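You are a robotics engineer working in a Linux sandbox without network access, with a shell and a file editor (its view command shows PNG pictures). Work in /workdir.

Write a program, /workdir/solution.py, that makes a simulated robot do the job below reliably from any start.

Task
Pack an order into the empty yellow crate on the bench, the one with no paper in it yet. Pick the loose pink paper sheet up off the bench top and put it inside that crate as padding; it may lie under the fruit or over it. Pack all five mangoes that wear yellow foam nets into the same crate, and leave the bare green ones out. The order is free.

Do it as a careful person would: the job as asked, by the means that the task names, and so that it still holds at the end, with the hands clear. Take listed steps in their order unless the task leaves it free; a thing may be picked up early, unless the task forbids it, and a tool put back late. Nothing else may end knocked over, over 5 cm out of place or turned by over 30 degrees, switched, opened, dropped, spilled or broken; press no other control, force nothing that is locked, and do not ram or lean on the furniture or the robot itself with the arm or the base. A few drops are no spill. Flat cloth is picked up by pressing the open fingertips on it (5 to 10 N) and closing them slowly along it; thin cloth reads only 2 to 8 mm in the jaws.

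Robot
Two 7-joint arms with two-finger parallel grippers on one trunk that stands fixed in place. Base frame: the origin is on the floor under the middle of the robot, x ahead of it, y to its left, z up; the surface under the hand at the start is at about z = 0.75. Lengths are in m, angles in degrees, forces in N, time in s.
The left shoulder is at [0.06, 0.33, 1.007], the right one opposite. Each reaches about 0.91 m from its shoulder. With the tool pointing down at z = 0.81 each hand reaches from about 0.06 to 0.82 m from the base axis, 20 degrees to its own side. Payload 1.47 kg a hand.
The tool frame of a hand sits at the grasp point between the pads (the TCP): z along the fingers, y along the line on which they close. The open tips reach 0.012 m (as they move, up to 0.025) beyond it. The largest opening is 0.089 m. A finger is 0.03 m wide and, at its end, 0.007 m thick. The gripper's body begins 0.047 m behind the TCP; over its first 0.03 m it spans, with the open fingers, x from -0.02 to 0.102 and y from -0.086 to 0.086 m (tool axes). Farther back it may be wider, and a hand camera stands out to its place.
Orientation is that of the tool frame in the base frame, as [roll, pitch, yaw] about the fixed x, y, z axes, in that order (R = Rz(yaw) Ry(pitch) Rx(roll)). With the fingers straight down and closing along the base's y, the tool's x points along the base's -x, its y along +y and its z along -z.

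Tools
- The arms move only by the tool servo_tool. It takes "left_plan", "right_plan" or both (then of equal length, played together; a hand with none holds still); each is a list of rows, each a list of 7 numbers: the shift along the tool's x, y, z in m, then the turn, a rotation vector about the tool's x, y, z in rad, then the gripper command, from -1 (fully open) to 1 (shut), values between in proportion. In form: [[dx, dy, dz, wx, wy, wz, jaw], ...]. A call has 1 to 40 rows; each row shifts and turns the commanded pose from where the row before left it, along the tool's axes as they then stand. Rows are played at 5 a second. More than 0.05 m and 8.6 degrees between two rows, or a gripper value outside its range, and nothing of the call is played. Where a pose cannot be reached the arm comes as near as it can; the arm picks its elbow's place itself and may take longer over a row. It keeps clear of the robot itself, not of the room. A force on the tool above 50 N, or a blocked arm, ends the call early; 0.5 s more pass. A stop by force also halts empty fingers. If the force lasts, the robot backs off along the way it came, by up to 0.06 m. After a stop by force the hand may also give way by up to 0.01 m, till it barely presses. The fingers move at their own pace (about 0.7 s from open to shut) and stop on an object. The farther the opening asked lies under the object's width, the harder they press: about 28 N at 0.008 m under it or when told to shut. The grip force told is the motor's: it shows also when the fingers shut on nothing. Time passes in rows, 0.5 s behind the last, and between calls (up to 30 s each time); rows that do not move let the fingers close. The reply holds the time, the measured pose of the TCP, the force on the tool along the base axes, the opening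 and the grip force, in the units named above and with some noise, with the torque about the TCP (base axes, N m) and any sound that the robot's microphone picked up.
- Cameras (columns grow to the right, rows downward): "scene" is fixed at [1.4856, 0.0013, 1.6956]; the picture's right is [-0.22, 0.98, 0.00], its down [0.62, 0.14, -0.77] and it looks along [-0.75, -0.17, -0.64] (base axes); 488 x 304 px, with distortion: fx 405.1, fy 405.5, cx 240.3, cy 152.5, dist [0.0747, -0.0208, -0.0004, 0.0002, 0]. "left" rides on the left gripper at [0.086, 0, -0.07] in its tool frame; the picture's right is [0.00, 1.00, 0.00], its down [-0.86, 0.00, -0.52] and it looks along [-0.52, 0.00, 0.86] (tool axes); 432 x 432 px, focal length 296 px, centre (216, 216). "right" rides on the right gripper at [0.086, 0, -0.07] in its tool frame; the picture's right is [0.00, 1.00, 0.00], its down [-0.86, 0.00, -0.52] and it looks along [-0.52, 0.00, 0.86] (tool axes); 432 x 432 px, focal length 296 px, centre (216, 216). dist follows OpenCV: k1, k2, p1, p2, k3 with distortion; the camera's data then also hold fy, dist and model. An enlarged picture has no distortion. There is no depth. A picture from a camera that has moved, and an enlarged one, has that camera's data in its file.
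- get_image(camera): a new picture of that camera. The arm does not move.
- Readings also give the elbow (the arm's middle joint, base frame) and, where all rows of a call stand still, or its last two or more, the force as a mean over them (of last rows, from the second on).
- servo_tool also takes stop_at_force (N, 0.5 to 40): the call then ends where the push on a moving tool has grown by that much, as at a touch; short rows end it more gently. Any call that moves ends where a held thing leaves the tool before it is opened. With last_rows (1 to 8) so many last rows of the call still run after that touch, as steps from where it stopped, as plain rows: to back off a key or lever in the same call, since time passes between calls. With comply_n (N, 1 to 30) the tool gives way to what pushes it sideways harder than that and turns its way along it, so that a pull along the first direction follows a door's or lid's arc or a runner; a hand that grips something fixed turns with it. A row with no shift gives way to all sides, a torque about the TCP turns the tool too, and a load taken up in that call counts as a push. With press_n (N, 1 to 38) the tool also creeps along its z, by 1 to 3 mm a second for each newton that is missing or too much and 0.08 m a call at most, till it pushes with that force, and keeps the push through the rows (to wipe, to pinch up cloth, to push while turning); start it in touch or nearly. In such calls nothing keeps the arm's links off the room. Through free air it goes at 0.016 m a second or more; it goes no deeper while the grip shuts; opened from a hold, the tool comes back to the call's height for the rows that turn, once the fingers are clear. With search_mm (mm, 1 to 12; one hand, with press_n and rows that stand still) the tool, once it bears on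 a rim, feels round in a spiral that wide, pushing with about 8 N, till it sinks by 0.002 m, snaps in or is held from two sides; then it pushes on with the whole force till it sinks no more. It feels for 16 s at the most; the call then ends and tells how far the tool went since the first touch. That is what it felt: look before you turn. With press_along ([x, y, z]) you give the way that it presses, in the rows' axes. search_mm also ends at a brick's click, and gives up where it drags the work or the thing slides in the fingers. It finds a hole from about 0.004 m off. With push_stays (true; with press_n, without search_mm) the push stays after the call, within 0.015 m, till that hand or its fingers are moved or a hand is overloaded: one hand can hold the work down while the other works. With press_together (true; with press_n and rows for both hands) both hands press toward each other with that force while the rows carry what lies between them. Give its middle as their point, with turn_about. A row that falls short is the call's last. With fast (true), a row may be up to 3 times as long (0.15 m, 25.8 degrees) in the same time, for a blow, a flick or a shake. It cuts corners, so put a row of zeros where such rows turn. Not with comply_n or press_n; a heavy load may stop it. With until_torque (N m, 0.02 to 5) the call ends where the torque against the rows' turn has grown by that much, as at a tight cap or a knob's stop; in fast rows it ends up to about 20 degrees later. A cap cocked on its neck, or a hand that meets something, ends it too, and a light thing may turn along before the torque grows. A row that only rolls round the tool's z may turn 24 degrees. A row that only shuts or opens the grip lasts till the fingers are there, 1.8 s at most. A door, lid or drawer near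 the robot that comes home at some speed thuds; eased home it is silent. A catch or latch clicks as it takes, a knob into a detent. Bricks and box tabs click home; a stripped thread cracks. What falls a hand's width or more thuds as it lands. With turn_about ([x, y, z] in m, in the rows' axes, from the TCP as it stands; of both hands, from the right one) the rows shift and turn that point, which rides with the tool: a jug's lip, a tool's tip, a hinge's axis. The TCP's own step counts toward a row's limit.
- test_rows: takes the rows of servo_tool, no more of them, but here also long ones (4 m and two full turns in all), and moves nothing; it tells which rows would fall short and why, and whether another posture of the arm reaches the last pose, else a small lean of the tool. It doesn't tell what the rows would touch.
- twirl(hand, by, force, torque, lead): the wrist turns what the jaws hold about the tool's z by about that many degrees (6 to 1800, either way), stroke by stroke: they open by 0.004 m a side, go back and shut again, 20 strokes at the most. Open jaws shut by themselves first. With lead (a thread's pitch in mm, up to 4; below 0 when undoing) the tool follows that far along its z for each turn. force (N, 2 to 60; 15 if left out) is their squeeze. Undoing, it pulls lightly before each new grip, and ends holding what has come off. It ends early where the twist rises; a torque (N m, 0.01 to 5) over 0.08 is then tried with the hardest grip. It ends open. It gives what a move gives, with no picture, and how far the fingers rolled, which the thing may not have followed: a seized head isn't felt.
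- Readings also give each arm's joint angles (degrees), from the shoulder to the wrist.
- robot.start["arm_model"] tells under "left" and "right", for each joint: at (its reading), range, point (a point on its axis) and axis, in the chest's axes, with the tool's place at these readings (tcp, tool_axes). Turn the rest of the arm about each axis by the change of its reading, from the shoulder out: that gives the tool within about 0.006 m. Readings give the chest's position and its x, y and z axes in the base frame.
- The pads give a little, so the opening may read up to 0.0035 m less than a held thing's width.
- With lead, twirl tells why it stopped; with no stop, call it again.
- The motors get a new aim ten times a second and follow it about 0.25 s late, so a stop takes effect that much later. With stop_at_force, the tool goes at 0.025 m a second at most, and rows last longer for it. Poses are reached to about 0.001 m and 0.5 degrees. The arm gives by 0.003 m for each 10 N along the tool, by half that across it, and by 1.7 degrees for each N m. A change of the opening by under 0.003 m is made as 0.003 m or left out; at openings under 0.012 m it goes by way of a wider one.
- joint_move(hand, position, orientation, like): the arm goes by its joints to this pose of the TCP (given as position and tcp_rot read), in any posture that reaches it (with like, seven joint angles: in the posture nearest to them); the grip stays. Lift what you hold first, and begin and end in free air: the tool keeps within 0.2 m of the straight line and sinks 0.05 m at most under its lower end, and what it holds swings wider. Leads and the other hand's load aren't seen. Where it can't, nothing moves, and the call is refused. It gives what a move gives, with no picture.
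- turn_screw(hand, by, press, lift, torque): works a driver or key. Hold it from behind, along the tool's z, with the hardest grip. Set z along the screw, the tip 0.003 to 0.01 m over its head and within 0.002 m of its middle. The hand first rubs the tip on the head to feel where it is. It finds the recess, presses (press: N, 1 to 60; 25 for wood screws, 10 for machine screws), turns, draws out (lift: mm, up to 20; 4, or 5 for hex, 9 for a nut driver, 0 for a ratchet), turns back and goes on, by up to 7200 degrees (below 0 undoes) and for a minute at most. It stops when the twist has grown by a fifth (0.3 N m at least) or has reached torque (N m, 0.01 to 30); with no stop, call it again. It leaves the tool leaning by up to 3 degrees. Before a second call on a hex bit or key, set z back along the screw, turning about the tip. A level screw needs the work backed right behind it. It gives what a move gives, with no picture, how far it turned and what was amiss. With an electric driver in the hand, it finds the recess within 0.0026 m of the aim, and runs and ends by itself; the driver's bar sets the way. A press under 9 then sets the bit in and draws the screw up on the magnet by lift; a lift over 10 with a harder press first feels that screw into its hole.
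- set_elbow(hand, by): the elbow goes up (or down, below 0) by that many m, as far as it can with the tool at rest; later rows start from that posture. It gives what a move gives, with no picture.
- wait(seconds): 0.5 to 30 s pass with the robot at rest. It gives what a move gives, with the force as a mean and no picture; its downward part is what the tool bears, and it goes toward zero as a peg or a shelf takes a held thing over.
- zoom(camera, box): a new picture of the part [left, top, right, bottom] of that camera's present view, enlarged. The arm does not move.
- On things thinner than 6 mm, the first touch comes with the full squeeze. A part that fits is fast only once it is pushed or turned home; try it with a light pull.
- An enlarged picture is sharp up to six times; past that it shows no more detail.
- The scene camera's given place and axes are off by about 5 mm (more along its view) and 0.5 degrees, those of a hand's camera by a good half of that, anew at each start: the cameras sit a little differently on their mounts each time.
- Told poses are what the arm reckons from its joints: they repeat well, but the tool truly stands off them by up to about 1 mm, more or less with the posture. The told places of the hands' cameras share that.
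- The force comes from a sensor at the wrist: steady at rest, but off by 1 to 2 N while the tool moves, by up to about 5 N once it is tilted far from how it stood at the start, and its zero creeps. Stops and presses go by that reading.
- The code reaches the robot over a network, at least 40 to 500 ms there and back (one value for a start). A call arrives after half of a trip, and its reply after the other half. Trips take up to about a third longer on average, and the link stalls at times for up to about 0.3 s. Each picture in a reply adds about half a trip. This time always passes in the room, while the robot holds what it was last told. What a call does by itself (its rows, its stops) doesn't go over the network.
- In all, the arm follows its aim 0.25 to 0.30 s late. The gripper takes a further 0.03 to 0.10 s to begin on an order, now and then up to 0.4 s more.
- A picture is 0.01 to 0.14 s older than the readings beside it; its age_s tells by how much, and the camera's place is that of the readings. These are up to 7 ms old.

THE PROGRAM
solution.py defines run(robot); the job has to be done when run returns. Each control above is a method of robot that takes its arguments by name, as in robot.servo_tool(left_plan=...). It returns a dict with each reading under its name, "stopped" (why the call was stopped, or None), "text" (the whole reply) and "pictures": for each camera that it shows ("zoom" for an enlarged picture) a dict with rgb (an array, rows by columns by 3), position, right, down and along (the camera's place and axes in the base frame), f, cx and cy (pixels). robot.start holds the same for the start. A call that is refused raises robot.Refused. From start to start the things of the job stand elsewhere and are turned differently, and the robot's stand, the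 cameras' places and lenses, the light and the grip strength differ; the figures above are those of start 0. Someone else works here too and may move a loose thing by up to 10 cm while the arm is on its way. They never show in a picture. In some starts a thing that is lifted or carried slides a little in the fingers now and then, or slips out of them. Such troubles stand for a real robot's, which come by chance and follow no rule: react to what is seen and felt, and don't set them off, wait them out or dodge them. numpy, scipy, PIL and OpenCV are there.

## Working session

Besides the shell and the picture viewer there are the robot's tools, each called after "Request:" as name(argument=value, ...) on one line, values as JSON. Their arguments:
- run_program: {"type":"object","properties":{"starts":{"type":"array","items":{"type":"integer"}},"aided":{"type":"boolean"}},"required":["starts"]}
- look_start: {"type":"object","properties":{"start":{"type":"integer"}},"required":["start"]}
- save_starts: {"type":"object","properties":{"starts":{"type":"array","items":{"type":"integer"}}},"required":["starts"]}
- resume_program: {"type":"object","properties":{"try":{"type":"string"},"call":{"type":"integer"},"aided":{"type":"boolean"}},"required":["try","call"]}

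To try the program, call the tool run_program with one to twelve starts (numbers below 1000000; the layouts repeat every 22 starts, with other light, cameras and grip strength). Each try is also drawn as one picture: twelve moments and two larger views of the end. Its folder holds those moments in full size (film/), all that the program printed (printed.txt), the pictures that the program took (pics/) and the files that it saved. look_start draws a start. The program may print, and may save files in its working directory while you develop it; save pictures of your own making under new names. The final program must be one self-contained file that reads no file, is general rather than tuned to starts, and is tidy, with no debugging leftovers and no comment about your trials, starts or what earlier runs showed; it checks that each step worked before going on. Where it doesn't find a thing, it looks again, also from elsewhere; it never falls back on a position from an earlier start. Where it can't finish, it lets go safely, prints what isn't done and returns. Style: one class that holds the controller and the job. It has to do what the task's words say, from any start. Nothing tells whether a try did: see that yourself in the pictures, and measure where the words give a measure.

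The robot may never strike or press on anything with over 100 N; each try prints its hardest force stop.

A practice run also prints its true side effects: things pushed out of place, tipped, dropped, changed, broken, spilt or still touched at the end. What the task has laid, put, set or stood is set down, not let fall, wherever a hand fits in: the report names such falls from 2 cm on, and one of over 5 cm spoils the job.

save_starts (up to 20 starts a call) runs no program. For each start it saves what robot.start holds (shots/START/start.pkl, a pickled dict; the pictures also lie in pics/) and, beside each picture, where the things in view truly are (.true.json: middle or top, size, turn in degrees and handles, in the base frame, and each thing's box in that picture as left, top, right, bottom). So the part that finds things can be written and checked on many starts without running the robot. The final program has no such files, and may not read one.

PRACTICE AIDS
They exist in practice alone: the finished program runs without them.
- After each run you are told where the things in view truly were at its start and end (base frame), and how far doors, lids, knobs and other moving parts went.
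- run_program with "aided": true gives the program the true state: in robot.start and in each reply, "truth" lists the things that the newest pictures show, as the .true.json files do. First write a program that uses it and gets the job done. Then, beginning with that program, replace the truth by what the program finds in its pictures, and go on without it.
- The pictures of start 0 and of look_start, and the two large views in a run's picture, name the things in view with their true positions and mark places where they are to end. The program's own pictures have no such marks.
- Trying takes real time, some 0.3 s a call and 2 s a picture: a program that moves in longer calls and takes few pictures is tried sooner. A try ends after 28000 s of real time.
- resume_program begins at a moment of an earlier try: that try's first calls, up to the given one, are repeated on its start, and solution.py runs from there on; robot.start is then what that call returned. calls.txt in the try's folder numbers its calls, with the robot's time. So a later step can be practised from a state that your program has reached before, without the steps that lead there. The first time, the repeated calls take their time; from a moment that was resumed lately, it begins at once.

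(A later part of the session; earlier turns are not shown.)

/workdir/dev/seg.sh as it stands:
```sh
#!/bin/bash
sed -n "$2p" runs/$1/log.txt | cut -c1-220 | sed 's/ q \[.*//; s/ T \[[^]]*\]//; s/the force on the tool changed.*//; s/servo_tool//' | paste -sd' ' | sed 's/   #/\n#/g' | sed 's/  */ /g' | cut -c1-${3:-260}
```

```bash
cd /workdir && sed -n 330,660p dev/final.py
```

```text
    def spot_crate(self, pictures):
        """Roughly where the empty crate is: the one wide patch that is yellow all through."""
        yellow = np.any([self.from_above(picture, RIM - 0.05).yellow for picture in pictures], 0)
        depth = ndimage.distance_transform_edt(np.pad(self.cleaned(yellow, 0.03, 0.03), 1))[1:-1, 1:-1] * CELL
        return np.r_[GRID[depth > 0.8 * depth.max()].mean(0), 0] if depth.max() > 0.09 else None

    def fit_crate(self, picture, guess, span=0.13, turn=20):
        """Fits the crate's outline to the edge of the yellow near a guess; None if it isn't there."""
        above = self.from_above(picture, RIM)
        yellow = np.float32(self.cleaned(above.yellow, 0.015, 0.005))
        normals = np.repeat([[1.0, 0], [-1, 0], [0, 1], [0, -1]], 14, 0)
        outline = normals + normals[:, ::-1] * np.tile(np.linspace(-0.8, 0.8, 14), 4)[:, None]
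        shrink = (above.eye[2] - RIM) / (above.eye[2] - BENCH)

        def match(centres, heading, field, reach):
            frame = self.frame([0, 0, heading])
            outward = normals @ frame
            rim = centres[..., None, :] + (outline * CRATE_RIM) @ frame
            foot = centres[..., None, :] + (outline * CRATE_FOOT) @ frame
            foot = above.eye[:2] + (foot - above.eye[:2]) * shrink
            edge = np.where(((foot - rim) * outward).sum(-1, keepdims=True) > 0, foot, rim)
            cells = np.moveaxis(np.array([edge - reach * outward, edge + reach * outward]) - GRID[0, 0], -1, 0) / CELL
            inner, outer = ndimage.map_coordinates(field, cells, order=1)
            return ((inner - outer) * ndimage.map_coordinates(above.seen, cells[:, 1], order=0)).mean(-1)

        steps = np.arange(-span, span + 0.005, 0.01)
        centres = guess[:2] + np.stack(np.meshgrid(steps, steps), -1).reshape(-1, 2)
        headings = guess[2] + np.arange(-turn, turn + 1, 4.0)
        coarse = cv2.GaussianBlur(yellow, (0, 0), 2.0)
        scores = np.array([match(centres, heading, coarse, 0.01) for heading in headings])
        row, column = np.unravel_index(scores.argmax(), scores.shape)
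        start = np.r_[centres[column], headings[row]]
        fine = cv2.GaussianBlur(yellow, (0, 0), 1.6)
        best = optimize.minimize(lambda place: -match(place[:2], place[2], fine, 0.004), start, method="Nelder-Mead",
                                 options={"initial_simplex": start + np.vstack([np.zeros(3), np.diag([0.004, 0.004, 1.5])])})
        return best.x if scores.max() > 0.35 else None

    def find_fruit(self, above):
        """Every mango on a map, netted or bare, by fitting ovals to the patches of net and peel."""
        fruit = ndimage.binary_fill_holes(self.cleaned(above.net | above.green, 0.008, 0.015))
        cells = np.arange(-40, 41) * CELL
        offsets = np.stack(np.meshgrid(cells, cells, indexing="ij"), -1)
        headings = np.arange(0, 180, 15.0)

        def oval(place, points, grown=0.0):
            return np.linalg.norm(self.local(place, points) / (MANGO + grown), axis=-1) < 1

        templates = []
        for heading in headings:
            core, halo = (oval(np.r_[0, 0, heading], offsets, grown) for grown in (-0.002, 0.015))
            templates.append(np.float32(core / core.sum() - 0.3 * (halo & ~core) / (halo & ~core).sum()))

        found = []
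        labels, _ = ndimage.label(fruit)
        for label, box in enumerate(ndimage.find_objects(labels), 1):
            box = tuple(slice(max(part.start - 20, 0), part.stop + 20) for part in box)
            left, points = labels[box] == label, GRID[box]
            while left.sum() * CELL ** 2 > 0.003:
                scores = np.array([cv2.filter2D(np.float32(left), -1, template, borderType=cv2.BORDER_CONSTANT)
                                   for template in templates])
                turn, row, column = np.unravel_index(scores.argmax(), scores.shape)
                if scores.max() < 0.38:
                    break
                place = np.r_[points[row, column], headings[turn]]
                for _ in range(3):
                    own = left & oval(place, points, np.array([0.025, 0.012]))
                    thickness = ndimage.distance_transform_edt(own)[own]
                    spread = np.cov(points[own].T)
                    place = np.r_[np.average(points[own], 0, thickness), self.heading(np.linalg.eigh(spread)[1][:, 1])]
                shown = above.seen[box][oval(place, points, 0.012)].mean()
                slant = np.linalg.norm(place[:2] - above.eye[:2]) / (above.eye[2] - FRUIT_Z)
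                netted = (above.net & above.mesh)[box][own].mean() > 0.45
                found.append(SimpleNamespace(place=place, netted=netted,
                                             whole=shown > 0.9 and scores.max() > 0.65,
                                             quality=scores.max() + shown - 0.4 * slant))
                left &= ~own
        return found

    def girth(self, picture, mango):
        """The width of a mango's middle, from the edges of its net in a close picture."""
        centre, along = np.r_[mango.place[:2], FRUIT_Z], np.r_[self.unit(mango.place[2]), 0]
        across = np.cross(along, centre - picture["position"])
        offsets = np.arange(-0.055, 0.055, 0.0005)
        band = (centre + np.linspace(-0.012, 0.012, 25)[:, None, None] * along
                + offsets[:, None] * across / np.linalg.norm(across))
        _, blue = self.hues(cv2.remap(np.float32(picture["rgb"]), *self.project(picture, band), cv2.INTER_LINEAR))
        rise = ndimage.gaussian_filter1d(np.median(np.minimum(blue, 0.75), 0), 2, order=1)
        return offsets[np.argmax(rise * (offsets > 0.022))] - offsets[np.argmin(rise * (offsets < -0.022))]

    def merged(self, sightings):
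        """Keeps the first sighting of each mango."""
        kept = []
        for new in sightings:
            if all(np.linalg.norm(self.local(old.place, new.place) / [0.085, 0.05]) > 1 for old in kept):
                kept.append(new)
        return kept

    def find_sheet(self, pictures):
        """The place (heading across its length) and half sizes of the pink on the bench, or None."""
        pink = np.any([self.from_above(picture, BENCH).pink for picture in pictures], 0)
        pink = self.cleaned(pink, 0.005, 0.02) & (self.outside(self.crate, CRATE_RIM, GRID) > 0)
        if pink.sum() * CELL ** 2 < 0.015:
            return None
        centre, _, angle = cv2.minAreaRect(np.float32(GRID[pink]))
        place = np.r_[centre, self.wrap(angle, 90)]
        return SimpleNamespace(place=place, half=np.abs(self.local(place, GRID[pink])).max(0))

    def sheet_still_there(self, sheet):
        """Whether no camera sees pink beside the sheet's place, and no hand's camera bare bench within it."""
        beyond = self.outside(sheet.place, sheet.half, GRID)
        for camera, slack in (("left", 0.015), ("right", 0.015), ("scene", 0.025)):
            above = self.from_above(self.look(camera), BENCH)
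            wrong = above.pink & (beyond > slack) & (beyond < 0.15)
            if camera in HANDS:
                wrong |= above.wood & (beyond < -slack)
            if self.cleaned(wrong, 0.003, 0.01).sum() * CELL ** 2 > 0.001:
                return False
        return True

    def sheet_in_crate(self, picture):
        """Whether a picture from above the crate shows the sheet within the rim and none of it beyond."""
        pink = self.cleaned(self.from_above(picture, RIM).pink, 0.003, 0.012)
        beyond = self.outside(self.crate, CRATE_RIM, GRID[pink], 0.035)
        return (beyond < 0).sum() * CELL ** 2 > 0.008 and (beyond > -0.005).sum() * CELL ** 2 < 0.001

    def packed(self, fruit):
        return self.outside(self.crate, CRATE_RIM, fruit.place) < 0

    def netted(self, packed):
        return [fruit for fruit in self.fruit if fruit.netted and self.packed(fruit) == packed]

    def view_crate(self, hand):
        """Looks down into the crate, and measures it and the fruit in it anew."""
        for _ in range(3):
            aim = self.crate[:2] + [-0.17, 0.02 * SIDE[hand]]
            self.travel(**{hand: self.over(hand, [*aim, 0, 0, 38, 0], 1.25)})
            picture = self.look(hand)
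            crate = self.fit_crate(picture, self.crate, turn=88)
            if crate is None:
                raise RuntimeError("the crate isn't where it was seen")
            change = np.r_[crate[:2] - self.crate[:2], self.wrap(crate[2] - self.crate[2], 180)]
            moved = np.linalg.norm(change * [1, 1, 0.004])
            self.crate = self.crate + change * (0.5 if moved < 0.018 and self.views else 1)
            if moved < 0.06:
                break
        self.sheet_packed = self.sheet_in_crate(picture)
        return picture

    def survey(self, hand):
        """Finds the crate and all fruit, looking from more places if some of the order is missing."""
        self.opening = {side: OPEN for side in HANDS}
        if self.crate is None:
            self.park()
            self.crate = self.spot_crate([self.look(camera) for camera in (*HANDS, "scene")])
        lookouts = list(LOOKOUTS)
        while self.crate is None:
            if not lookouts:
                raise RuntimeError("no empty crate in sight")
            self.crate = self.spot_crate([self.look_from(*lookouts.pop(0))])
        self.park((OTHER[hand],))
        self.views = [self.view_crate(hand)]
        sightings = self.find_fruit(self.from_above(self.views[0], PACKED_Z))
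        self.park()
        self.crate_in_scene = self.fit_crate(self.look("scene"), self.crate, span=0.03, turn=4)
        for lookout in (*((side, PARK[side]) for side in HANDS), *LOOKOUTS):
            self.views.append(self.look_from(*lookout))
            found = self.find_fruit(self.from_above(self.views[-1], FRUIT_Z))
            sightings += [fruit for fruit in found if not self.packed(fruit)]
            self.fruit = self.merged(sorted(sightings, key=lambda fruit: -fruit.quality))
            if len(self.views) > len(HANDS) and sum(fruit.netted for fruit in self.fruit) >= ORDER:
                break

    def look_from(self, hand, pose):
        """A picture from a high pose, after which the hand is parked again."""
        away = not np.allclose(pose, PARK[hand])
        if away:
            self.travel(**{hand: np.array(pose, float)})
        picture = self.look(hand)
        self.park()
        return picture

    def track_crate(self):
        """Follows the crate with the fixed camera while the hands are full; returns whether it moved."""
        if self.crate_in_scene is None:
            return False
        now = self.fit_crate(self.look("scene"), self.crate_in_scene, span=0.16, turn=32)
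        if now is None or np.linalg.norm((now - self.crate_in_scene) * [1, 1, 0.004]) < 0.02:
            return False
        crate = self.crate + now - self.crate_in_scene
        for fruit in self.netted(packed=True):
            fruit.place = np.r_[crate[:2] + self.local(self.crate, fruit.place) @ self.frame(crate),
                                fruit.place[2] + crate[2] - self.crate[2]]
        self.crate, self.crate_in_scene = crate, now
        return True

    # ---------------------------------------------------------------- planning

    @staticmethod
    def hand_balls(opening):
        """Balls (x, y, z, radius) in the tool frame that cover the hand."""
        half = opening / 2
        paired = [(0.009, half + 0.004, 0.008, 0.007), (-0.009, half + 0.004, 0.008, 0.007),
                  (0.007, half + 0.006, -0.018, 0.009), (-0.007, half + 0.006, -0.018, 0.009),
                  (0, half + 0.014, -0.045, 0.014), (0, 0.052 + half / 2, -0.07, 0.013),
                  (0, 0.05, -0.1, 0.015), (0, 0.028, -0.075, 0.027)]
        single = [(0, 0, -0.12, 0.045), (0, 0, -0.17, 0.043), (0, 0, -0.24, 0.05), (-0.042, 0, -0.088, 0.018),
                  (-0.042, 0, -0.12, 0.018), (0.05, 0, -0.085, 0.02), (0.088, 0, -0.078, 0.024)]
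        return np.array(paired + [(x, -y, z, radius) for x, y, z, radius in paired] + single)

    def clearance(self, centres, radii, fruit):
        """The least room between balls and the crate's walls, the given fruit and the room's wall."""
        beside = np.abs(self.outside(self.crate, CRATE_RIM - 0.01, centres, 0.025)) - 0.012
        over = centres[..., 2] - RIM
        room = np.where((beside > 0) & (over > 0), np.hypot(beside, over), np.maximum(beside, over))
        for other in fruit:
            along, across = np.moveaxis(np.abs(self.local(other.place, centres)), -1, 0)
            up = centres[..., 2] - (PACKED_Z if self.packed(other) else FRUIT_Z)
            core = np.sqrt(np.maximum(along - MANGO[0] + MANGO[1], 0) ** 2 + across ** 2 + up ** 2)
            room = np.minimum(room, core - MANGO[1] + NET_GIVE)
        limit = max([WALL_SIDE_LIMIT] + [other.place[1] + 0.13 for other in self.fruit])
        return (np.minimum(room, limit - centres[..., 1]) - radii).min(-1)

    def leaning(self, yaws, pitches, rolls):
        """All [yaw, lean_x, lean_y] of these yaws with leans toward and across the camera's side."""
        yaw, pitch, roll = (part.ravel() for part in np.meshgrid(yaws, pitches, rolls))
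        lean = pitch[:, None] * self.unit(yaw) + roll[:, None] * self.unit(yaw + 90)
        return np.column_stack([yaw, lean]), pitch, roll

    @staticmethod
    def crowding(room):
        """The cost of having little room."""
        return 1000 * np.maximum(0.013 - room, 0) + 4000 * np.maximum(0.005 - room, 0)

    def plan_grasp(self, hand, mango, keep_yaw=None):
        """The best grasp of a mango by this hand."""
        bearing = self.heading(mango.place[:2] - SHOULDER[hand][:2])
        yaws = bearing + self.wrap(mango.place[2] + np.array([0, 180]) - bearing)
        turns, pitch, roll = self.leaning(yaws[np.abs(yaws - bearing) < 135],
                                          np.arange(-30, 46, 5.0), np.arange(-40, 41, 5.0))
        poses = np.column_stack([np.tile([*mango.place[:2], FRUIT_Z - 0.001], (len(turns), 1)), turns])
        axes, balls = self.axes(poses), self.hand_balls(OPEN)
        swept = np.vstack([balls - [0, 0, back, 0] for back in (0, 0.03, 0.06, 0.09)])
        centres = poses[:, None, :3] + swept[:, :3] @ axes.swapaxes(1, 2)
        room = self.clearance(centres, swept[:, 3], [fruit for fruit in self.fruit if fruit is not mango])
        room = np.minimum(room, (centres[..., 2] - swept[:, 3] - BENCH + 0.012).min(-1))
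        reach = np.minimum(self.reach_left(hand, poses),
                           self.reach_left(hand, self.at_height(self.backed(poses, STAND_OFF), TRAVEL_Z)))
        cost = (0.3 * np.abs(pitch - PITCH) + 0.5 * np.maximum(-pitch, 0) + 0.5 * np.abs(roll)
                + 0.03 * np.abs(poses[:, 3] - (bearing if keep_yaw is None else keep_yaw))
                + self.crowding(room) + 400 * np.maximum(0.015 - reach, 0) + 1000 * (reach < 0))
        best = cost.argmin()
        return SimpleNamespace(hand=hand, pose=poses[best], pitch=pitch[best], room=room[best],
                               reachable=reach[best] >= 0, cost=cost[best])

    def set_downs(self, hand, pitch_held, spots, z):
        """Poses for setting a held mango down: for each spot and yaw the best lean, with its cost."""
        along = np.array([np.cos(np.radians(pitch_held)), 0, np.sin(np.radians(pitch_held))])
        held = [(*(along * offset), radius - NET_GIVE) for offset, radius in
                ((0, 0.035), (0.025, 0.033), (-0.025, 0.033), (0.052, 0.025), (-0.052, 0.025))]
        balls = np.vstack([self.hand_balls(0.078), held])
        near = [fruit for fruit in self.fruit if np.linalg.norm(spots - fruit.place[:2], axis=1).min() < 0.15]
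        bearing = self.heading(spots.mean(0) - SHOULDER[hand][:2])
        yaws = self.crate[2] + np.arange(-180, 180, 22.5)
        poses, costs = [], []
        for yaw in yaws[np.abs(yaws - bearing) < 120]:
            best = np.column_stack([spots, np.tile([z, yaw, 0, 0], (len(spots), 1))])
            least = np.full(len(spots), np.inf)
            for turn, pitch, roll in zip(*self.leaning(yaw, pitch_held + np.arange(-24, 25, 8.0),
                                                       np.arange(-24, 25, 8.0))):
                above = np.column_stack([spots, np.tile([TRAVEL_Z, *turn], (len(spots), 1))])
                usable = np.flatnonzero(self.reach_left(hand, above) > 0)
                if np.hypot(*turn[1:]) > 38 or not len(usable):
                    continue
                centres = best[usable, None, :3] + balls[:, :3] @ self.axes(above[0]).T
                cost = (self.crowding(self.clearance(centres, balls[:, 3], near))
                        + 0.12 * abs(pitch - pitch_held) + 0.15 * abs(roll) + 0.01 * abs(yaw - bearing))
                better = cost < least[usable]
                least[usable[better]], best[usable[better], 3:] = cost[better], turn
            poses.append(best[np.isfinite(least)])
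            costs.append(least[np.isfinite(least)])
        return np.concatenate(poses), np.concatenate(costs)

    def slots(self, hand, pitch_held, barred):
        """The better set-downs in the crate, each with the discs (mango, then fingers) that it covers."""
        inside = np.stack(np.meshgrid(np.arange(-0.1, 0.101, 0.0125), np.arange(-0.1875, 0.188, 0.0125)), -1)
        spots = self.crate[:2] + inside.reshape(-1, 2) @ self.frame(self.crate)
        for taken in [fruit.place for fruit in self.netted(packed=True)] + barred:
            spots = spots[np.linalg.norm(spots - taken[:2], axis=1) > 0.04]
        poses, costs = self.set_downs(hand, pitch_held, spots, PACKED_Z)
        good = costs < costs.min(initial=np.inf) + 25
        along, across = self.unit(poses[good, 3]), self.unit(poses[good, 3] + 90)
        discs = poses[good, None, :2] + np.stack(
            [along * offset for offset in (-0.05, -0.025, 0, 0.025, 0.05)] + [across * 0.04, across * -0.04], 1)
        return [SimpleNamespace(hand=hand, pose=pose, cost=cost, discs=disc)
                for pose, cost, disc in zip(poses[good], costs[good], discs)]

    def plan_slot(self, hand, pitch_held, waiting, barred, may_hand_over):
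        """The slot for the held mango that leaves slots for the waiting ones, given by their hands.

        A slot of the other hand costs extra, as the mango must be handed over by way of the bench.
        """
        usual = {side: self.slots(side, PITCH, barred) for side in HANDS}
        first = usual[hand] if pitch_held == PITCH else self.slots(hand, pitch_held, barred)
        tables = [first + usual[OTHER[hand]] * may_hand_over] + [usual["left"] + usual["right"]] * len(waiting)
        if not tables[0]:
            raise RuntimeError("no place in the crate can be reached")
        costs = [np.array([slot.cost + 8 * (slot.hand != owner) for slot in table])
                 for table, owner in zip(tables, [hand, *waiting])]
        discs = [np.array([slot.discs for slot in table]) @ [1, 1j] for table in tables]
        radii = np.array([0.025, 0.033, 0.035, 0.033, 0.025, 0.014, 0.014])
        apart = radii[:, None] + radii - 2 * NET_GIVE
        apart[5:, 5:] = -1

        @functools.cache
        def clash(mine, other, index):
            room = np.abs(discs[mine][:, :, None] - discs[other][index]) - apart
            return self.crowding(room.min((1, 2)))

        def cost_beside(mine, chosen):
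            return costs[mine] + sum(clash(min(mine, 1), min(other, 1), index)
                                     for other, index in enumerate(chosen) if other != mine)

        rng = np.random.default_rng(0)
        packings = []
        for _ in range(60):
            chosen = [rng.integers(len(table)) for table in tables]
            for mine in list(range(len(tables))) * 4:
                chosen[mine] = cost_beside(mine, chosen).argmin()
            total = sum(costs[mine][index] + cost_beside(mine, chosen)[index] for mine, index in enumerate(chosen))
            packings.append((total, chosen[0]))
```

```bash
cd /workdir && sed -n 660,940p dev/final.py
```

```text
            packings.append((total, chosen[0]))
        return tables[0][min(packings)[1]]

    def plan_bench_spot(self, hand, pitch_held, barred):
        """A free place on the bench in front of the crate, which both hands reach."""
        middle = np.array([self.crate[0] - 0.36, self.crate[1] / 2])
        offsets = np.stack(np.meshgrid(np.arange(-0.02, 0.05, 0.02), np.arange(-0.14, 0.15, 0.02)), -1)
        poses, costs = self.set_downs(hand, pitch_held, middle + offsets.reshape(-1, 2), FRUIT_Z)
        costs += 50 * np.linalg.norm(poses[:, :2] - middle, axis=1) + 0.03 * np.abs(poses[:, 3])
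        for spot in barred:
            costs += 1000 * np.maximum(0.08 - np.linalg.norm(poses[:, :2] - spot[:2], axis=1), 0)
        return poses[costs.argmin()]

    # ---------------------------------------------------------------- the sheet

    def astride(self, place, spread, z, lean=0.0, back=0.0):
        """Both hands' poses on either side of a place, with their cameras turned inward."""
        across, along = self.frame(place)
        return {hand: np.r_[place[:2] + SIDE[hand] * spread * along - back * across, z,
                            place[2] - SIDE[hand] * 90, lean * across] for hand in HANDS}

    def into_crate(self, spread):
        """Both hands' routes from above the crate to its floor, leaning no more than they must."""
        for back, lean in ((0.01, 15), (0.012, 20), (0.015, 25), (0.02, 30), (0.03, 33), (0.05, 35)):
            stops = [self.astride(self.crate, spread, z, lean, back + extra)
                     for z, extra in ((RIM + 0.14, 0.02), (RIM + 0.06, 0.005), (BENCH + 0.045, 0))]
            routes = {hand: np.array([stop[hand] for stop in stops]) for hand in HANDS}
            if all(self.reach_left(hand, routes[hand]).min() > 0 for hand in HANDS):
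                break
        return routes

    def holds_sheet(self, hand):
        return self.opening[hand] == 0 and self.gap(hand) > 0.0007

    def reach_for_sheet(self):
        """Brings the open fingers just over the sheet near both its ends, and returns it."""
        sheet = self.find_sheet(self.views)
        for lookout in LOOKOUTS:
            sheet = sheet or self.find_sheet([self.look_from(*lookout)])
        for _ in range(6):
            if sheet is None:
                break
            spread = np.clip(sheet.half[1] - 0.07, 0.13, 0.155)
            hover, low = (self.astride(sheet.place, spread, z) for z in (TRAVEL_Z, BENCH + 0.035))
            for hand, onward in self.into_crate(spread).items():
                self.tuck_elbow(hand, [hover[hand], low[hand], hover[hand], *onward])
            self.move(**hover)
            aim, sheet = sheet.place, self.find_sheet([self.look(hand) for hand in HANDS])
            if sheet and np.linalg.norm(sheet.place[:2] - aim[:2]) < 0.015:
                self.move(step=0.025, **self.astride(sheet.place, spread, BENCH + 0.035))
                if self.sheet_still_there(sheet):
                    return sheet
        raise RuntimeError("the sheet wasn't found lying still on the bench")

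    def pinch(self):
        """Presses the open fingertips of both hands on the sheet and closes them slowly along it."""
        for hand in HANDS:
            if not self.move(step=0.004, guard=3, **{hand: self.at_height(self.pose(hand), BENCH)}):
                raise RuntimeError("the bench wasn't felt under the sheet")
        for _ in range(3):
            start = min(OPEN, *(self.gap(hand) for hand in HANDS))
            self.set_jaws(HANDS, start, start, start, *np.arange(start, 0.009, -0.0043), 0.006, press_n=7)
            if not self.now["stopped"]:
                break
        self.set_jaws(HANDS, 0.006, 0, 0)

    def pack_sheet(self):
        """Pinches the sheet up with both hands and lays it on the crate's floor."""
        sheet = self.reach_for_sheet()
        self.pinch()
        spread = np.linalg.norm((self.pose("left") - self.pose("right"))[:2]) / 2 - 0.001
        for z in (BENCH + 0.06, RIM + 0.16):
            self.move(step=0.02, **self.astride(sheet.place, spread, z))
            if not all(self.holds_sheet(hand) for hand in HANDS):
                raise RuntimeError("the sheet isn't in both hands")
        self.track_crate()
        for _ in range(3):
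            routes = self.into_crate(spread)
            self.move(step=0.03, **{hand: route[0] for hand, route in routes.items()})
            if not self.track_crate():
                break
        self.move(step=0.02, **{hand: route[1] for hand, route in routes.items()})
        self.move(step=0.005, guard=8, **{hand: route[2] for hand, route in routes.items()})
        self.set_jaws(HANDS, *np.linspace(0.015, 0.06, 4), 0.06)
        self.rise()

    # ---------------------------------------------------------------- the mangoes

    def holds_mango(self, hand):
        return self.gap(hand) > 0.045 and self.squeeze(hand) > 2.5

    def sight(self, hand, mango):
        """Looks from close by; returns the mango as it lies now, and whether it is still as it was."""
        picture = self.look(hand)
        above = self.from_above(picture, FRUIT_Z)
        found = [fruit for fruit in self.find_fruit(above) if not self.packed(fruit)]
        bare_bench = GRID[above.wood | above.pink]
        kept = [fruit for fruit in self.fruit
                if self.packed(fruit) or (np.linalg.norm(bare_bench - fruit.place[:2], axis=1) < 0.02).sum() < 60]
        whole = [fruit for fruit in found if fruit.whole]
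        self.fruit = self.merged(whole + kept + found)
        now = min(self.netted(packed=False), default=None,
                  key=lambda fruit: np.linalg.norm(fruit.place[:2] - mango.place[:2]))
        if now is None or np.linalg.norm(now.place[:2] - mango.place[:2]) > 0.15:
            raise RuntimeError("the mango has gone from where it lay")
        now.width = self.girth(picture, now)
        change = np.r_[now.place[:2] - mango.place[:2], 0.001 * self.wrap(now.place[2] - mango.place[2], 180)]
        return now, any(now is fruit for fruit in whole) and np.linalg.norm(change) < 0.022

    def reach_for_mango(self, hand, mango):
        """Brings the open fingers round a mango, following it if it is moved meanwhile."""
        grasp = self.plan_grasp(hand, mango)
        for _ in range(4):
            if not grasp.reachable:
                break
            ready = self.backed(grasp.pose, STAND_OFF)
            self.tuck_elbow(hand, [self.at_height(ready, TRAVEL_Z), ready, grasp.pose])
            self.move(**{hand: self.at_height(ready, TRAVEL_Z)})
            mango, steady = self.sight(hand, mango)
            grasp = self.plan_grasp(hand, mango, grasp.pose[3])
            if steady and abs(grasp.pose[3] - ready[3]) < 30:
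                self.move(step=0.025, **{hand: self.backed(grasp.pose, STAND_OFF)})
                mango, steady = self.sight(hand, mango)
                grasp = self.plan_grasp(hand, mango, grasp.pose[3])
                if steady and abs(grasp.pose[3] - ready[3]) < 45:
                    self.move(step=0.02, **{hand: self.backed(grasp.pose, STAND_OFF - 0.015)})
                    self.move(step=0.005, guard=6, **{hand: grasp.pose})
                    if np.linalg.norm(self.pose(hand)[:3] - grasp.pose[:3]) < 0.012:
                        return mango, grasp
                    self.move(step=0.02, **{hand: self.backed(grasp.pose, STAND_OFF)})
                self.rise([hand])
        raise RuntimeError("the fingers didn't get round the mango")

    def grip(self, hand, opening):
        """Closes the jaws to this opening, then further until they press with about GRIP.

        Jaws that end at a bare touch jerk, so the opening should lie well under the mango's width.
        """
        while opening > 0.042:
            self.set_jaws([hand], opening, opening)
            self.now = self.robot.wait(seconds=0.6)
            if self.squeeze(hand) > GRIP - 2:
                return
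            opening -= np.clip((GRIP - self.squeeze(hand)) / 1900, 0.0031, 0.005)
        raise RuntimeError("there is no mango between the fingers")

    def carry(self, hand, *route):
        """Moves a held mango in short legs, tightening the grip where it has slackened."""
        for pose in route:
            legs = len(self.between(self.pose(hand), [pose], 0.03)) // 9 + 1
            for stop in np.linspace(self.pose(hand), pose, legs + 1)[1:]:
                self.move(step=0.03, **{hand: stop})
                if not self.holds_mango(hand):
                    raise RuntimeError("the mango slipped out of the fingers")
                if self.squeeze(hand) < GRIP - 4:
                    self.grip(hand, self.opening[hand] - 0.0031)

    def carry_over(self, hand, pose):
        """Takes a held mango high over everything to above the pose."""
        self.carry(hand, self.over(hand, self.pose(hand), CARRY_Z))
        self.tuck_elbow(hand, [self.over(hand, pose, CARRY_Z), pose])
        self.carry(hand, self.over(hand, pose, CARRY_Z))

    def set_down(self, hand, pose, leeway):
        """Lowers the mango till it rests and lets go; keeps it and returns False if it is held up too high.

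        A few light pushes level a mango that has tilted in the fingers, and flatten the paper under it.
        """
        bottom = self.at_height(pose, pose[2] - 0.02)
        self.move(step=0.005, guard=4, **{hand: [self.at_height(pose, TRAVEL_Z), bottom]})
        above, before = self.pose(hand)[2] - pose[2], np.inf
        while 0.008 < above < min(0.07, before - 0.002):
            self.move(step=0.003, guard=6.5, **{hand: bottom})
            above, before = self.pose(hand)[2] - pose[2], above
        rests = above < leeway
        if rests:
            self.set_jaws([hand], *[min(self.gap(hand) + 0.013, OPEN)] * 3)
        self.rise([hand])
        return rests

    def set_on_bench(self, hand):
        """Lays the held mango on the bench, trying other places where one isn't free."""
        barred = []
        for leeway in (0.02, 0.02, 0.03, 0.03, 0.3):
            self.track_crate()
            spot = self.plan_bench_spot(hand, self.pitch_held, barred)
            self.carry_over(hand, spot)
            if self.set_down(hand, spot, leeway):
                return
            barred.append(spot)

    @staticmethod
    def nearer_hand(mango):
        return "left" if mango.place[1] > -0.05 else "right"

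    def choose_mango(self):
        """The next mango and its hand: one that was handed over, else the left arm's, the easiest first."""
        choices = []
        for mango in self.netted(packed=False):
            tries = sum(np.linalg.norm(place - mango.place[:2]) < 0.04 for place in self.tried)
            for hand in HANDS:
                if SIDE[hand] * mango.place[1] > -0.25:
                    cost = self.plan_grasp(hand, mango).cost + 60 * tries
                    if hand == self.handed_to:
                        cost -= 100 * (abs(mango.place[1]) < 0.25) * (1 - abs(mango.place[1] + 0.05))
                    elif hand == self.nearer_hand(mango):
                        cost -= 40 if hand == "left" else 20
                    choices.append((cost, hand, mango))
        return min(choices, key=lambda choice: choice[0])[1:]

    def pack_mango(self, hand, mango):
        """Picks a mango and sets it in the crate, or on the bench for the other hand."""
        self.tried.append(mango.place[:2])
        may_hand_over, self.handed_to = self.handed_to is None, None
        mango, grasp = self.reach_for_mango(hand, mango)
        self.grip(hand, np.interp(mango.width, (0.066, 0.078), (0.0575, 0.0635)))
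        self.pitch_held = grasp.pitch
        self.fruit = [fruit for fruit in self.fruit if fruit is not mango]
        waiting = [self.nearer_hand(fruit) for fruit in self.netted(packed=False)]
        barred = []
        slot = self.plan_slot(hand, grasp.pitch, waiting, barred, may_hand_over)
        self.move(step=0.015, **{hand: self.over(hand, grasp.pose, FRUIT_Z + STAND_OFF)})
        while slot.hand == hand and len(barred) < 4:
            self.carry_over(hand, slot.pose)
            if not self.track_crate():
                if self.set_down(hand, slot.pose, 0.02 + 0.006 * len(barred)):
                    return
                barred.append(slot.pose)
            slot = self.plan_slot(hand, grasp.pitch, waiting, barred, may_hand_over)
        self.set_on_bench(hand)
        self.handed_to = OTHER[hand]

    # ---------------------------------------------------------------- the job

    def let_go(self):
        """Sets down whatever the hands still hold, and lifts them clear."""
        for hand in filter(self.holds_mango, HANDS):
            self.set_on_bench(hand)
        if any(self.holds_sheet(hand) for hand in HANDS):
            self.move(step=0.005, guard=5, **{hand: self.at_height(self.pose(hand), BENCH + 0.04) for hand in HANDS})
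            self.set_jaws(HANDS, 0.06, 0.06, 0.06)
        self.rise()

    def run(self):
        """Surveys the bench before each step, so that every step is checked and can be done again."""
        hand, sheet_tries = "right", 0
        for _ in range(22):
            try:
                self.let_go()
                self.survey(hand)
                if not self.sheet_packed and sheet_tries < 4:
                    sheet_tries += 1
                    self.pack_sheet()
                elif self.netted(packed=False):
                    hand, mango = self.choose_mango()
                    self.pack_mango(hand, mango)
                else:
                    break
            except (RuntimeError, self.robot.Refused) as trouble:
                print(f"Trying again: {trouble}.")
        self.finish()

    def finish(self):
        """Leaves the hands empty and clear, and tells what isn't done."""
        try:
            self.let_go()
            self.park()
        except (RuntimeError, self.robot.Refused) as trouble:
            print(f"Not done: the hands aren't parked, as {trouble}.")
        packed = len(self.netted(packed=True)) if self.fruit else 0
        if not self.sheet_packed:
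            print("Not done: the sheet isn't seen lying inside the crate.")
        if packed < ORDER:
            print(f"Not done: {packed} of {ORDER} netted mangoes are seen in the crate.")
        elif self.sheet_packed:
            print("The order is packed.")


def run(robot):
    Packer(robot).run()
```

```bash
cd /workdir && ls runs | tail -30 && python3 dev/sum.py runs/016_start* 2>&1 | head -80; cat dev/chaos.py
```

```text
010_start32
010_start4
010_start5
010_start6
010_start7
010_start8
011_start22
012_start31
013_start110008
013_start11007
013_start220009
013_start2202
013_start2203
013_start3
013_start440010
013_start4404
013_start660000
013_start6605
013_start880001
013_start8806
014_start4404
015_start4404
016_start44
016_start45
016_start46
016_start47
016_start48
016_start49
016_start50
016_start51
===== runs/016_start44
ext max 0.463 grip max 13.8 jm 7
  l [ -12  -47   -3   43  -49   15 -108] [ 44  56  48 173  11  86  71]
  r [-14 -30 -54  46 -37  15 -82] [ 47  65  30 146  38  86  62]
  pinch ['gap 0.004 17.1', 'gap 0.0083 8.9', 'gap 0.0029 8.0', 'gap 0.0079 7.1']
   69 !! CHAOS drop ['left']
   70 !! pack_sheet RuntimeError('the hand fell short (chaos)')
   114 << sight [{place=[  0.442   0.195 177.902] netted=True whole=True quality=1.806 width=0.071}, False]
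   150    #59 servo_tool t=123.6 {'stop_at_force': 6.5} stopped in row 10 (left hand): the force on the too          l [0.7368, 0.0259, 0.7922] F [0.4, 0.2, -0.3] T [0.0, -0.02, 0.0] gap 0.0637 9.2 
   207 << track_crate True
   254 << sight [{place=[  0.463  -0.049 176.49 ] netted=True whole=False quality=1.379 width=0.075}, False]
   292    #113 servo_tool t=232.6 {'stop_at_force': 6.5} stopped in row 13 (right hand): the force on the t          r [0.7289, -0.0915, 0.8012] F [-0.5, 0.1, -1.4] T [-0.03, 0.04, 0.01] gap 0.0677 
   294    #114 servo_tool t=234.2 {'stop_at_force': 6.5} stopped in row 4 (right hand): the force on the to          r [0.7303, -0.0917, 0.7994] F [-0.2, -0.3, -2.0] T [0.0, 0.04, 0.02] gap 0.0677 1
   351    #137 servo_tool t=273.3  stopped in row 6 (left hand): the held thing left the tool; the commanded pose is now the measured one 
   359 !! set_on_bench RuntimeError('the mango slipped out of the fingers')
   360 !! pack_mango RuntimeError('the mango slipped out of the fingers')
   415 << track_crate True
   428    #165 servo_tool t=328.2 {'stop_at_force': 6.5} stopped in row 4 (right hand): the force on the to          r [0.86, -0.1615, 0.803] F [0.2, 0.3, -2.1] T [-0.01, 0.03, 0.0] gap 0.0659 10.2 
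   491 << track_crate True
   504    #195 servo_tool t=389.3 {'stop_at_force': 6.5} stopped in row 5 (right hand): the force on the to          r [0.7362, -0.2236, 0.8048] F [0.2, 0.2, -2.6] T [-0.03, 0.06, 0.0] gap 0.0608 12
   506    #196 servo_tool t=391.2 {'stop_at_force': 6.5} stopped in row 5 (right hand): the force on the to          r [0.7366, -0.2222, 0.8015] F [0.3, 0.0, -2.5] T [0.01, 0.06, 0.01] gap 0.0608 13
   508    #197 servo_tool t=392.9 {'stop_at_force': 6.5} stopped in row 4 (right hand): the force on the to          r [0.7363, -0.2234, 0.7991] F [0.3, 0.1, -2.5] T [-0.01, 0.08, 0.02] gap 0.0608 1
   542 << sight [{place=[ 0.59   0.281 87.942] netted=True whole=True quality=1.827 width=0.074}, False]
   640    #247 servo_tool t=498.6 {'stop_at_force': 6.5} stopped in row 12 (right hand): the force on the t          r [0.8586, -0.2586, 0.7859] F [1.8, -0.4, -0.8] T [0.0, 0.07, -0.02] gap 0.0662 1
  setdown [(0.8328, -2.8, False), (0.8129, -2.2, True), (0.8282, -3.3, False), (0.7868, -3.3, True), (0.8306, -2.1, False), (0.8283, -3.4, True), (0.83, -3.1, False), (0.8038, -1.5, True), (0.8266, -1.4, False), (0.8096, -2.9, True), (0.8249, -2.9, False), (0.7825, -2.1, True), (0.8313, -3.5, False), (0.8082, -3.3, True)]
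  slots ['l1.46', 'r0.12', 'r0.06', 'r3.04', 'r0.39', 'r2.93', 'r0.01', 'r0.05', 'r14.5', 'r11.7'] relays 3 room ['0.027', '0.027', '0.027', '0.027', '0.027', '0.027', '0.027', '0.027']
  surveys ['0+5', '0+5S', '1+4S', '1+4S', '2+3S', '2+3S', '3+2S', '4+1S', '4+1S', '5+0S']
===== runs/016_start45
ext max 0.47 grip max 14.2 jm 5
  l [ -6 -37  -6  41 -45  11 -52] [ 53  56  36 164   7  87  77]
  r [-27 -42 -46  48 -31  15 -90] [ 29  63  35 166  17  85  65]
  pinch ['gap 0.0037 0.8', 'gap 0.0067 8.6', 'gap 0.0015 27.3', 'gap 0.0015 27.8']
   69 !! CHAOS drop ['right']
   70 !! pack_sheet RuntimeError('the hand fell short (chaos)')
   109 << sight [{place=[  0.765   0.216 176.257] netted=True whole=True quality=1.890 width=0.073}, False]
   198 << track_crate True
   247    #94 servo_tool t=166.7 {'stop_at_force': 6} stopped in row 8 (right hand): the force on the tool           r [0.4172, -0.0385, 0.8239] F [0.8, -0.6, 1.1] T [-0.07, 0.05, 0.04] gap 0.0888 0
   257 << sight [{place=[  0.4    -0.074 179.437] netted=True whole=True quality=1.775 width=0.072}, False]
   293    #114 servo_tool t=202.7 {'stop_at_force': 6.5} stopped in row 5 (right hand): the force on the to          r [0.7195, -0.2132, 0.7973] F [0.7, 0.1, -1.8] T [0.01, 0.06, 0.0] gap 0.0633 11.
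   353 << track_crate True
   364    #141 servo_tool t=251.2 {'stop_at_force': 6.5} stopped in row 9 (left hand): the force on the too          l [0.7192, -0.0617, 0.8221] F [0.2, -0.5, -1.7] T [0.08, 0.03, 0.0] gap 0.0648 10
   366    #142 servo_tool t=253.8 {'stop_at_force': 6.5} stopped in row 10 (left hand): the force on the to          l [0.7208, -0.062, 0.8046] F [0.6, -0.1, -1.6] T [0.02, -0.02, 0.01] gap 0.0648 1
   368    #143 servo_tool t=255.1 {'stop_at_force': 6.5} stopped in row 4 (left hand): the force on the too          l [0.7209, -0.0625, 0.8045] F [0.3, -0.3, -1.3] T [0.05, -0.05, 0.02] gap 0.0648 
   404 << sight [{place=[  0.542  -0.567 167.955] netted=True whole=True quality=1.735 width=0.069}, False]
   470 << sight [{place=[  0.287  -0.55  103.188] netted=True whole=True quality=1.756 width=0.075}, False]
   508    #197 servo_tool t=353.8 {'stop_at_force': 6.5} stopped in row 8 (right hand): the force on the to          r [0.8446, -0.1379, 0.8056] F [0.5, 0.2, -1.7] T [-0.01, -0.02, 0.0] gap 0.0648 1
   510    #198 servo_tool t=355.3 {'stop_at_force': 6.5} stopped in row 5 (right hand): the force on the to          r [0.8447, -0.138, 0.803] F [0.1, 0.3, -3.9] T [-0.02, 0.0, 0.0] gap 0.0648 11.0 
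   512    #199 servo_tool t=357.1 {'stop_at_force': 6.5} stopped in row 6 (right hand): the force on the to          r [0.8453, -0.1373, 0.799] F [0.9, 0.0, 0.0] T [0.02, 0.02, 0.01] gap 0.0651 10.7
  setdown [(0.8322, -2.8, False), (0.7902, -1.7, True), (0.8257, -2.9, False), (0.7889, -1.7, True), (0.8294, -3.3, False), (0.8001, -2.8, True), (0.8387, -1.9, True), (0.8281, -3.0, False), (0.7884, -1.8, True), (0.8272, -3.6, False), (0.8197, -2.7, True)]
  slots ['l1.31', 'r0.35', 'r0.13', 'l2.06', 'l2.02', 'r1.31', 'r2.96'] relays 1 room ['0.022', '0.009', '0.027', '0.027', '0.027', '0.027']
  surveys ['0+5', '0+5S', '1+4S', '1+4S', '2+3S', '3+2S', '4+1S', '5+0S']
===== runs/016_start46
ext max 0.462 grip max 15.5 jm 7
  l [ -7 -27  -6  42 -48  -3 -53] [ 48  64  32 154  11  86  71]
  r [ -17  -39  -55   46  -31   11 -108] [ 63  60  30 166  30  91  62]
  pinch ['gap 0.0072 11.0', 'gap 0.0056 6.6', 'gap 0.006 7.9', 'gap 0.0052 6.7']
   73 !! CHAOS drop ['right']
   74 !! pack_sheet RuntimeError('the hand fell short (chaos)')
   212    #81 servo_tool t=171.2 {'stop_at_force': 6.5} stopped in row 7 (right hand): the force on the too          r [0.8003, -0.2971, 0.8012] F [0.4, 0.0, -2.3] T [0.0, 0.09, -0.01] gap 0.0653 13
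   214    #82 servo_tool t=172.9 {'stop_at_force': 6.5} stopped in row 5 (right hand): the force on the too          r [0.8009, -0.2981, 0.8] F [-0.1, 0.0, -1.3] T [0.0, 0.07, 0.0] gap 0.0653 13.6 q
   273 !! CHAOS drop ['left']
   274 !! pack_mango RuntimeError('the hand fell short (chaos)')
   322 !! CHAOS drop ['left']
   323 !! pack_mango RuntimeError('the hand fell short (chaos)')
   380 !! CHAOS drop ['left']
   381 !! pack_mango RuntimeError('the hand fell short (chaos)')
   570    #214 servo_tool t=427.6 {'stop_at_force': 6.5} stopped in row 18 (left hand): the force on the to          l [0.7757, -0.0229, 0.7929] F [0.6, -0.5, 0.2] T [0.11, -0.06, -0.02] gap 0.0644 
  setdown [(0.8249, -3.1, False), (0.7813, -1.8, True), (0.8316, -3.1, False), (0.8131, -3.9, True), (0.8262, -3.2, False), (0.7951, -3.9, True), (0.8283, -2.5, False), (0.7922, -0.5, True), (0.8353, -0.7, True)]
  slots ['r2.96', 'r1.32', 'l4.69', 'l2.29', 'l2.29', 'r2.95', 'r2.09', 'l1.04'] relays 1 room ['0.027', '0.027', '0.027', '0.025', '0.016', '0.027', '0.027', '0.025']
  surveys ['0+5', '0+6S', '0+5S', '1+4S', '1+4S', '1+4S', '2+3S', '3+2S', '4+1S', '5+0S']
===== runs/016_start47
ext max 0.468 grip max 14.2 jm 10
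  l [-32 -38  -5  46 -40  12 -59] [ 48  65  36 162  13  91  88]
  r [-29 -31 -51  48 -20  12 -84] [ 36  57  20 160  31  85  36]
  pinch ['gap 0.0061 0.6', 'gap 0.0072 4.0', 'gap 0.0016 26.2', 'gap 0.0016 28.1']
   81 !! CHAOS drop ['left', 'right']
   82 !! pack_sheet RuntimeError('the hand fell short (chaos)')
   273 !! CHAOS drop ['left']
   274 !! pack_mango RuntimeError('the hand fell short (chaos)')
   398 !! CHAOS drop ['right']

# ======== chaos (dev only)
_st = {}
def _chaos(robot, k):
    rng = np.random.default_rng(int(robot.start['pictures']['scene']['rgb'].sum()) + SEED)
    mode = MODES[rng.integers(len(MODES))]; print('chaos', mode)
    mv = Packer.move
    cnt = dict(m=0, s=0); when = dict(m=set(rng.choice(22, 3, replace=False)), s=rng.integers(1, 4))
    def drop(self, hands):
        for h in hands:
            o = self.opening[h]; self.set_jaws([h], *[min(o + 0.025, OPEN)] * 4); self.set_jaws([h], o)
        print('  dropped', hands, self.pose(hands[0])[:3].round(2), 't', self.now['time']); _say('!! CHAOS drop', hands)
    def move(self, step=0.04, guard=None, **routes):
        hs = list(routes); hit = None
        if not guard and 'mango' in mode and len(hs) == 1 and self.holds_mango(hs[0]):
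            if cnt['m'] in when['m']: hit = hs
            cnt['m'] += 1
        if not guard and 'sheet' in mode and all(self.holds_sheet(h) for h in HANDS):
            if cnt['s'] == when['s']: hit = [HANDS[rng.integers(2)]] if 'sheet1' in mode else list(HANDS)
            cnt['s'] += 1
        if hit:
            f = rng.uniform(0.2, 0.9)
            mv(self, step, None, **{h: self.pose(h) + f * (np.reshape(routes[h], (-1, 6))[0] - self.pose(h)) for h in hs})
            drop(self, hit)
            raise RuntimeError('the hand fell short (chaos)')
        return mv(self, step, guard, **routes)
    Packer.move = move
    if 'belief' in mode:
        def off():
            a = rng.uniform(0, 360); return np.r_[rng.uniform(0.03, 0.1) * Packer.unit(a), rng.uniform(-25, 25)]
        pm = Packer.pack_mango; sg = Packer.sight; gp = Packer.grip
        def pack_mango(self, hand, mango):
            _st['stage'] = rng.integers(0, 5) if len(self.tried) < 7 else 9; _st['n'] = 0
            if _st['stage'] == 0: o = off(); mango.place = mango.place + o; print('  moved before hover', o.round(2))
            return pm(self, hand, mango)
        def sight(self, hand, mango):
            now, ok = sg(self, hand, mango); _st['n'] += 1
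            if _st['n'] == _st['stage'] and _st['stage'] < 3:
                o = off(); o[0] = abs(o[0]) * (now.place[0] < .45) ; o[1] = -abs(o[1]) * np.sign(now.place[1]); now.place = now.place + o; print('  moved after sight', _st['n'], o.round(2), 't', self.now['time'])
            return now, ok
        def grip(self, hand, opening):
            gp(self, hand, opening)
            if _st['stage'] == 3:
                _st['stage'] = 9; o = off() * [1, 1, .4]; self.crate = self.crate + o; self.crate_in_scene = self.crate_in_scene + o; print('  crate moved', o.round(2))
        Packer.pack_mango, Packer.sight, Packer.grip = pack_mango, sight, grip
def run(robot):
    p = _Proxy(robot); p.k = Packer(p); _chaos(robot, p.k); p.k.run()
```

View /workdir/runs/016_start45/film.png

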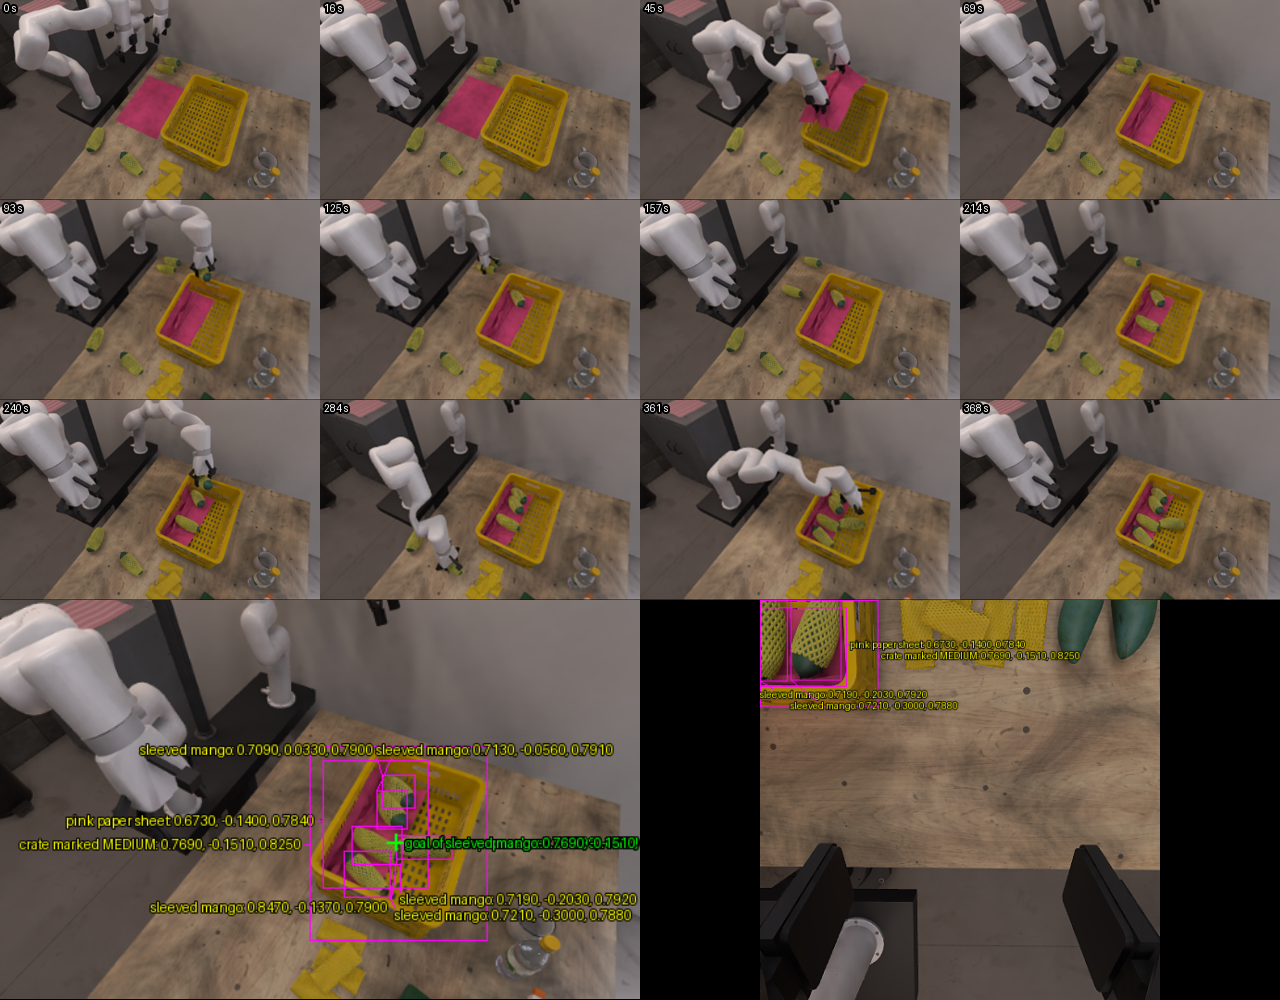

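```bash
cd /workdir && ls runs/016_start45 && cat runs/016_start45/printed.txt && cat runs/016_start44/printed.txt && dev/seg.sh 016_start44 300,365 | cut -c1-260
```

```text
calls.txt
film
film.png
log.txt
pics
printed.txt
solution.py
chaos belief sheet1
  dropped ['right'] [ 0.68 -0.3   1.05] t 46.7
Trying again: the hand fell short (chaos).
  moved before hover [ -0.06  -0.03 -17.85]
  crate moved [ 0.07 -0.06 -4.42]
  moved after sight 2 [ 0.02  0.03 -4.15] t 163.0
  crate moved [-0.04 -0.06 -8.35]
  moved before hover [ 0.07  0.04 10.68]
  moved before hover [ 0.06  0.07 19.63]
The order is packed.
chaos belief sheet1
  dropped ['left'] [0.73 0.05 1.04] t 54.9
Trying again: the hand fell short (chaos).
  moved before hover [  0.03   0.04 -12.29]
  crate moved [ 0.03 -0.02  4.21]
  moved after sight 1 [ 0.07  0.06 16.91] t 192.1
  moved after sight 2 [  0.    -0.06 -20.71] t 252.9
Trying again: the mango slipped out of the fingers.
  crate moved [-0.04 -0.    0.15]
  crate moved [-0.1   0.03  1.08]
  moved before hover [ 0.05  0.01 14.42]
The order is packed.
 r [0.7292, -0.0922, 0.9739] F [0.1, -0.1, 0.6] gap 0.0814 0.1 << set_down True >> survey [right] 
#117 t=240.8 r [0.6229, -0.123, 1.2504] F [0.2, 0.0, 0.1] gap 0.0889 0.0 
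#118 pic right << fit_crate [ 0.796 -0.097 -0.26 ] 
#119 t=245.2 r [0.4484, -0.5693, 1.2514] F [0.6, -0.2, 0.1] gap 0.0889 0.0 
#120 pic scene << fit_crate [ 0.778 -0.063 0.619] 
#121 pic left 
#122 pic right == survey crate [ 0.794 -0.1 0.196] scene [ 0.778 -0.063 0.619] sheet True {place=[ 0.592 0.283 88.442] netted=True whole=True quality=1.897} {place=[ 0.737 -0.09 -158.699] netted=True whole=True quality=1.863} IN {place=[ 0.552 -0.508 152.693] 
#123 t=250.4 l [0.592, 0.2979, 0.9763] F [0.3, 0.3, 0.4] gap 0.0889 0.1 
#124 pic left << girth 0.075 << sight [{place=[ 0.595 0.281 88.308] netted=True whole=True quality=1.855 width=0.075}, True] 
#125 t=252.9 l [0.5952, 0.2953, 0.8624] F [0.1, 0.0, 0.2] gap 0.0889 0.1 
#126 pic left << girth 0.075 << sight [{place=[ 0.594 0.281 88.34 ] netted=True whole=True quality=1.786 width=0.075}, True] 
#127 t=255.1 l [0.5988, 0.2339, 0.8512] F [-0.1, 0.1, 0.3] gap 0.0889 0.0 
#128 t=258.9 {'stop_at_force': 6} l [0.5941, 0.2222, 0.7815] F [0.1, 0.0, 0.1] gap 0.0889 0.0 << reach_for_mango [{place=[ 0.594 0.223 67.633] netted=True whole=True quality=1.786 width=0.075}, {hand=left pose=[ 0.594 0.223 0.781 -112.367 -3.805 -9.248] pitch=
#129 t=260.3 l [0.5942, 0.2221, 0.7817] F [-0.3, -0.9, 1.0] gap 0.0619 0.8 
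#130 wait t=261.7 
#131 t=263.7 l [0.5939, 0.2221, 0.7818] F [-0.3, -0.5, 0.1] gap 0.0576 1.9 
#132 wait t=265.1 
#133 t=266.4 l [0.594, 0.2223, 0.7821] F [-0.5, 0.0, 1.1] gap 0.0544 8.2 
#134 wait t=267.8 
#135 t=269.2 l [0.594, 0.2222, 0.7821] F [-0.6, 0.0, 3.0] gap 0.0533 13.2 
#136 wait t=270.5 << grip None << plan_slot {hand=right pose=[ 0.844 -0.138 0.792 0.196 34. 0.117] cost=3.043} 
#137 t=273.3 stopped in row 6 (left hand): the held thing left the tool; the commanded pose is now the measured one l [0.5951, 0.2228, 0.8535] F [0.0, 0.1, 0.1] gap 0.0482 0.0 >> set_on_bench [left] 
#138 pic scene << fit_crate [ 0.778 -0.077 0.796] << track_crate False 
#139 t=276.0 l [0.595, 0.2225, 1.0237] F [-0.1, -0.3, -0.3] gap 0.0482 0.0 !! set_on_bench RuntimeError('the mango slipped out of the fingers') !! pack_mango RuntimeError('the mango slipped out of the fingers') >> survey [left] 
#140 t=280.4 l [0.6057, -0.0672, 1.2507] F [0.2, -0.4, 0.0] gap 0.0886 0.1 
#141 pic left
```

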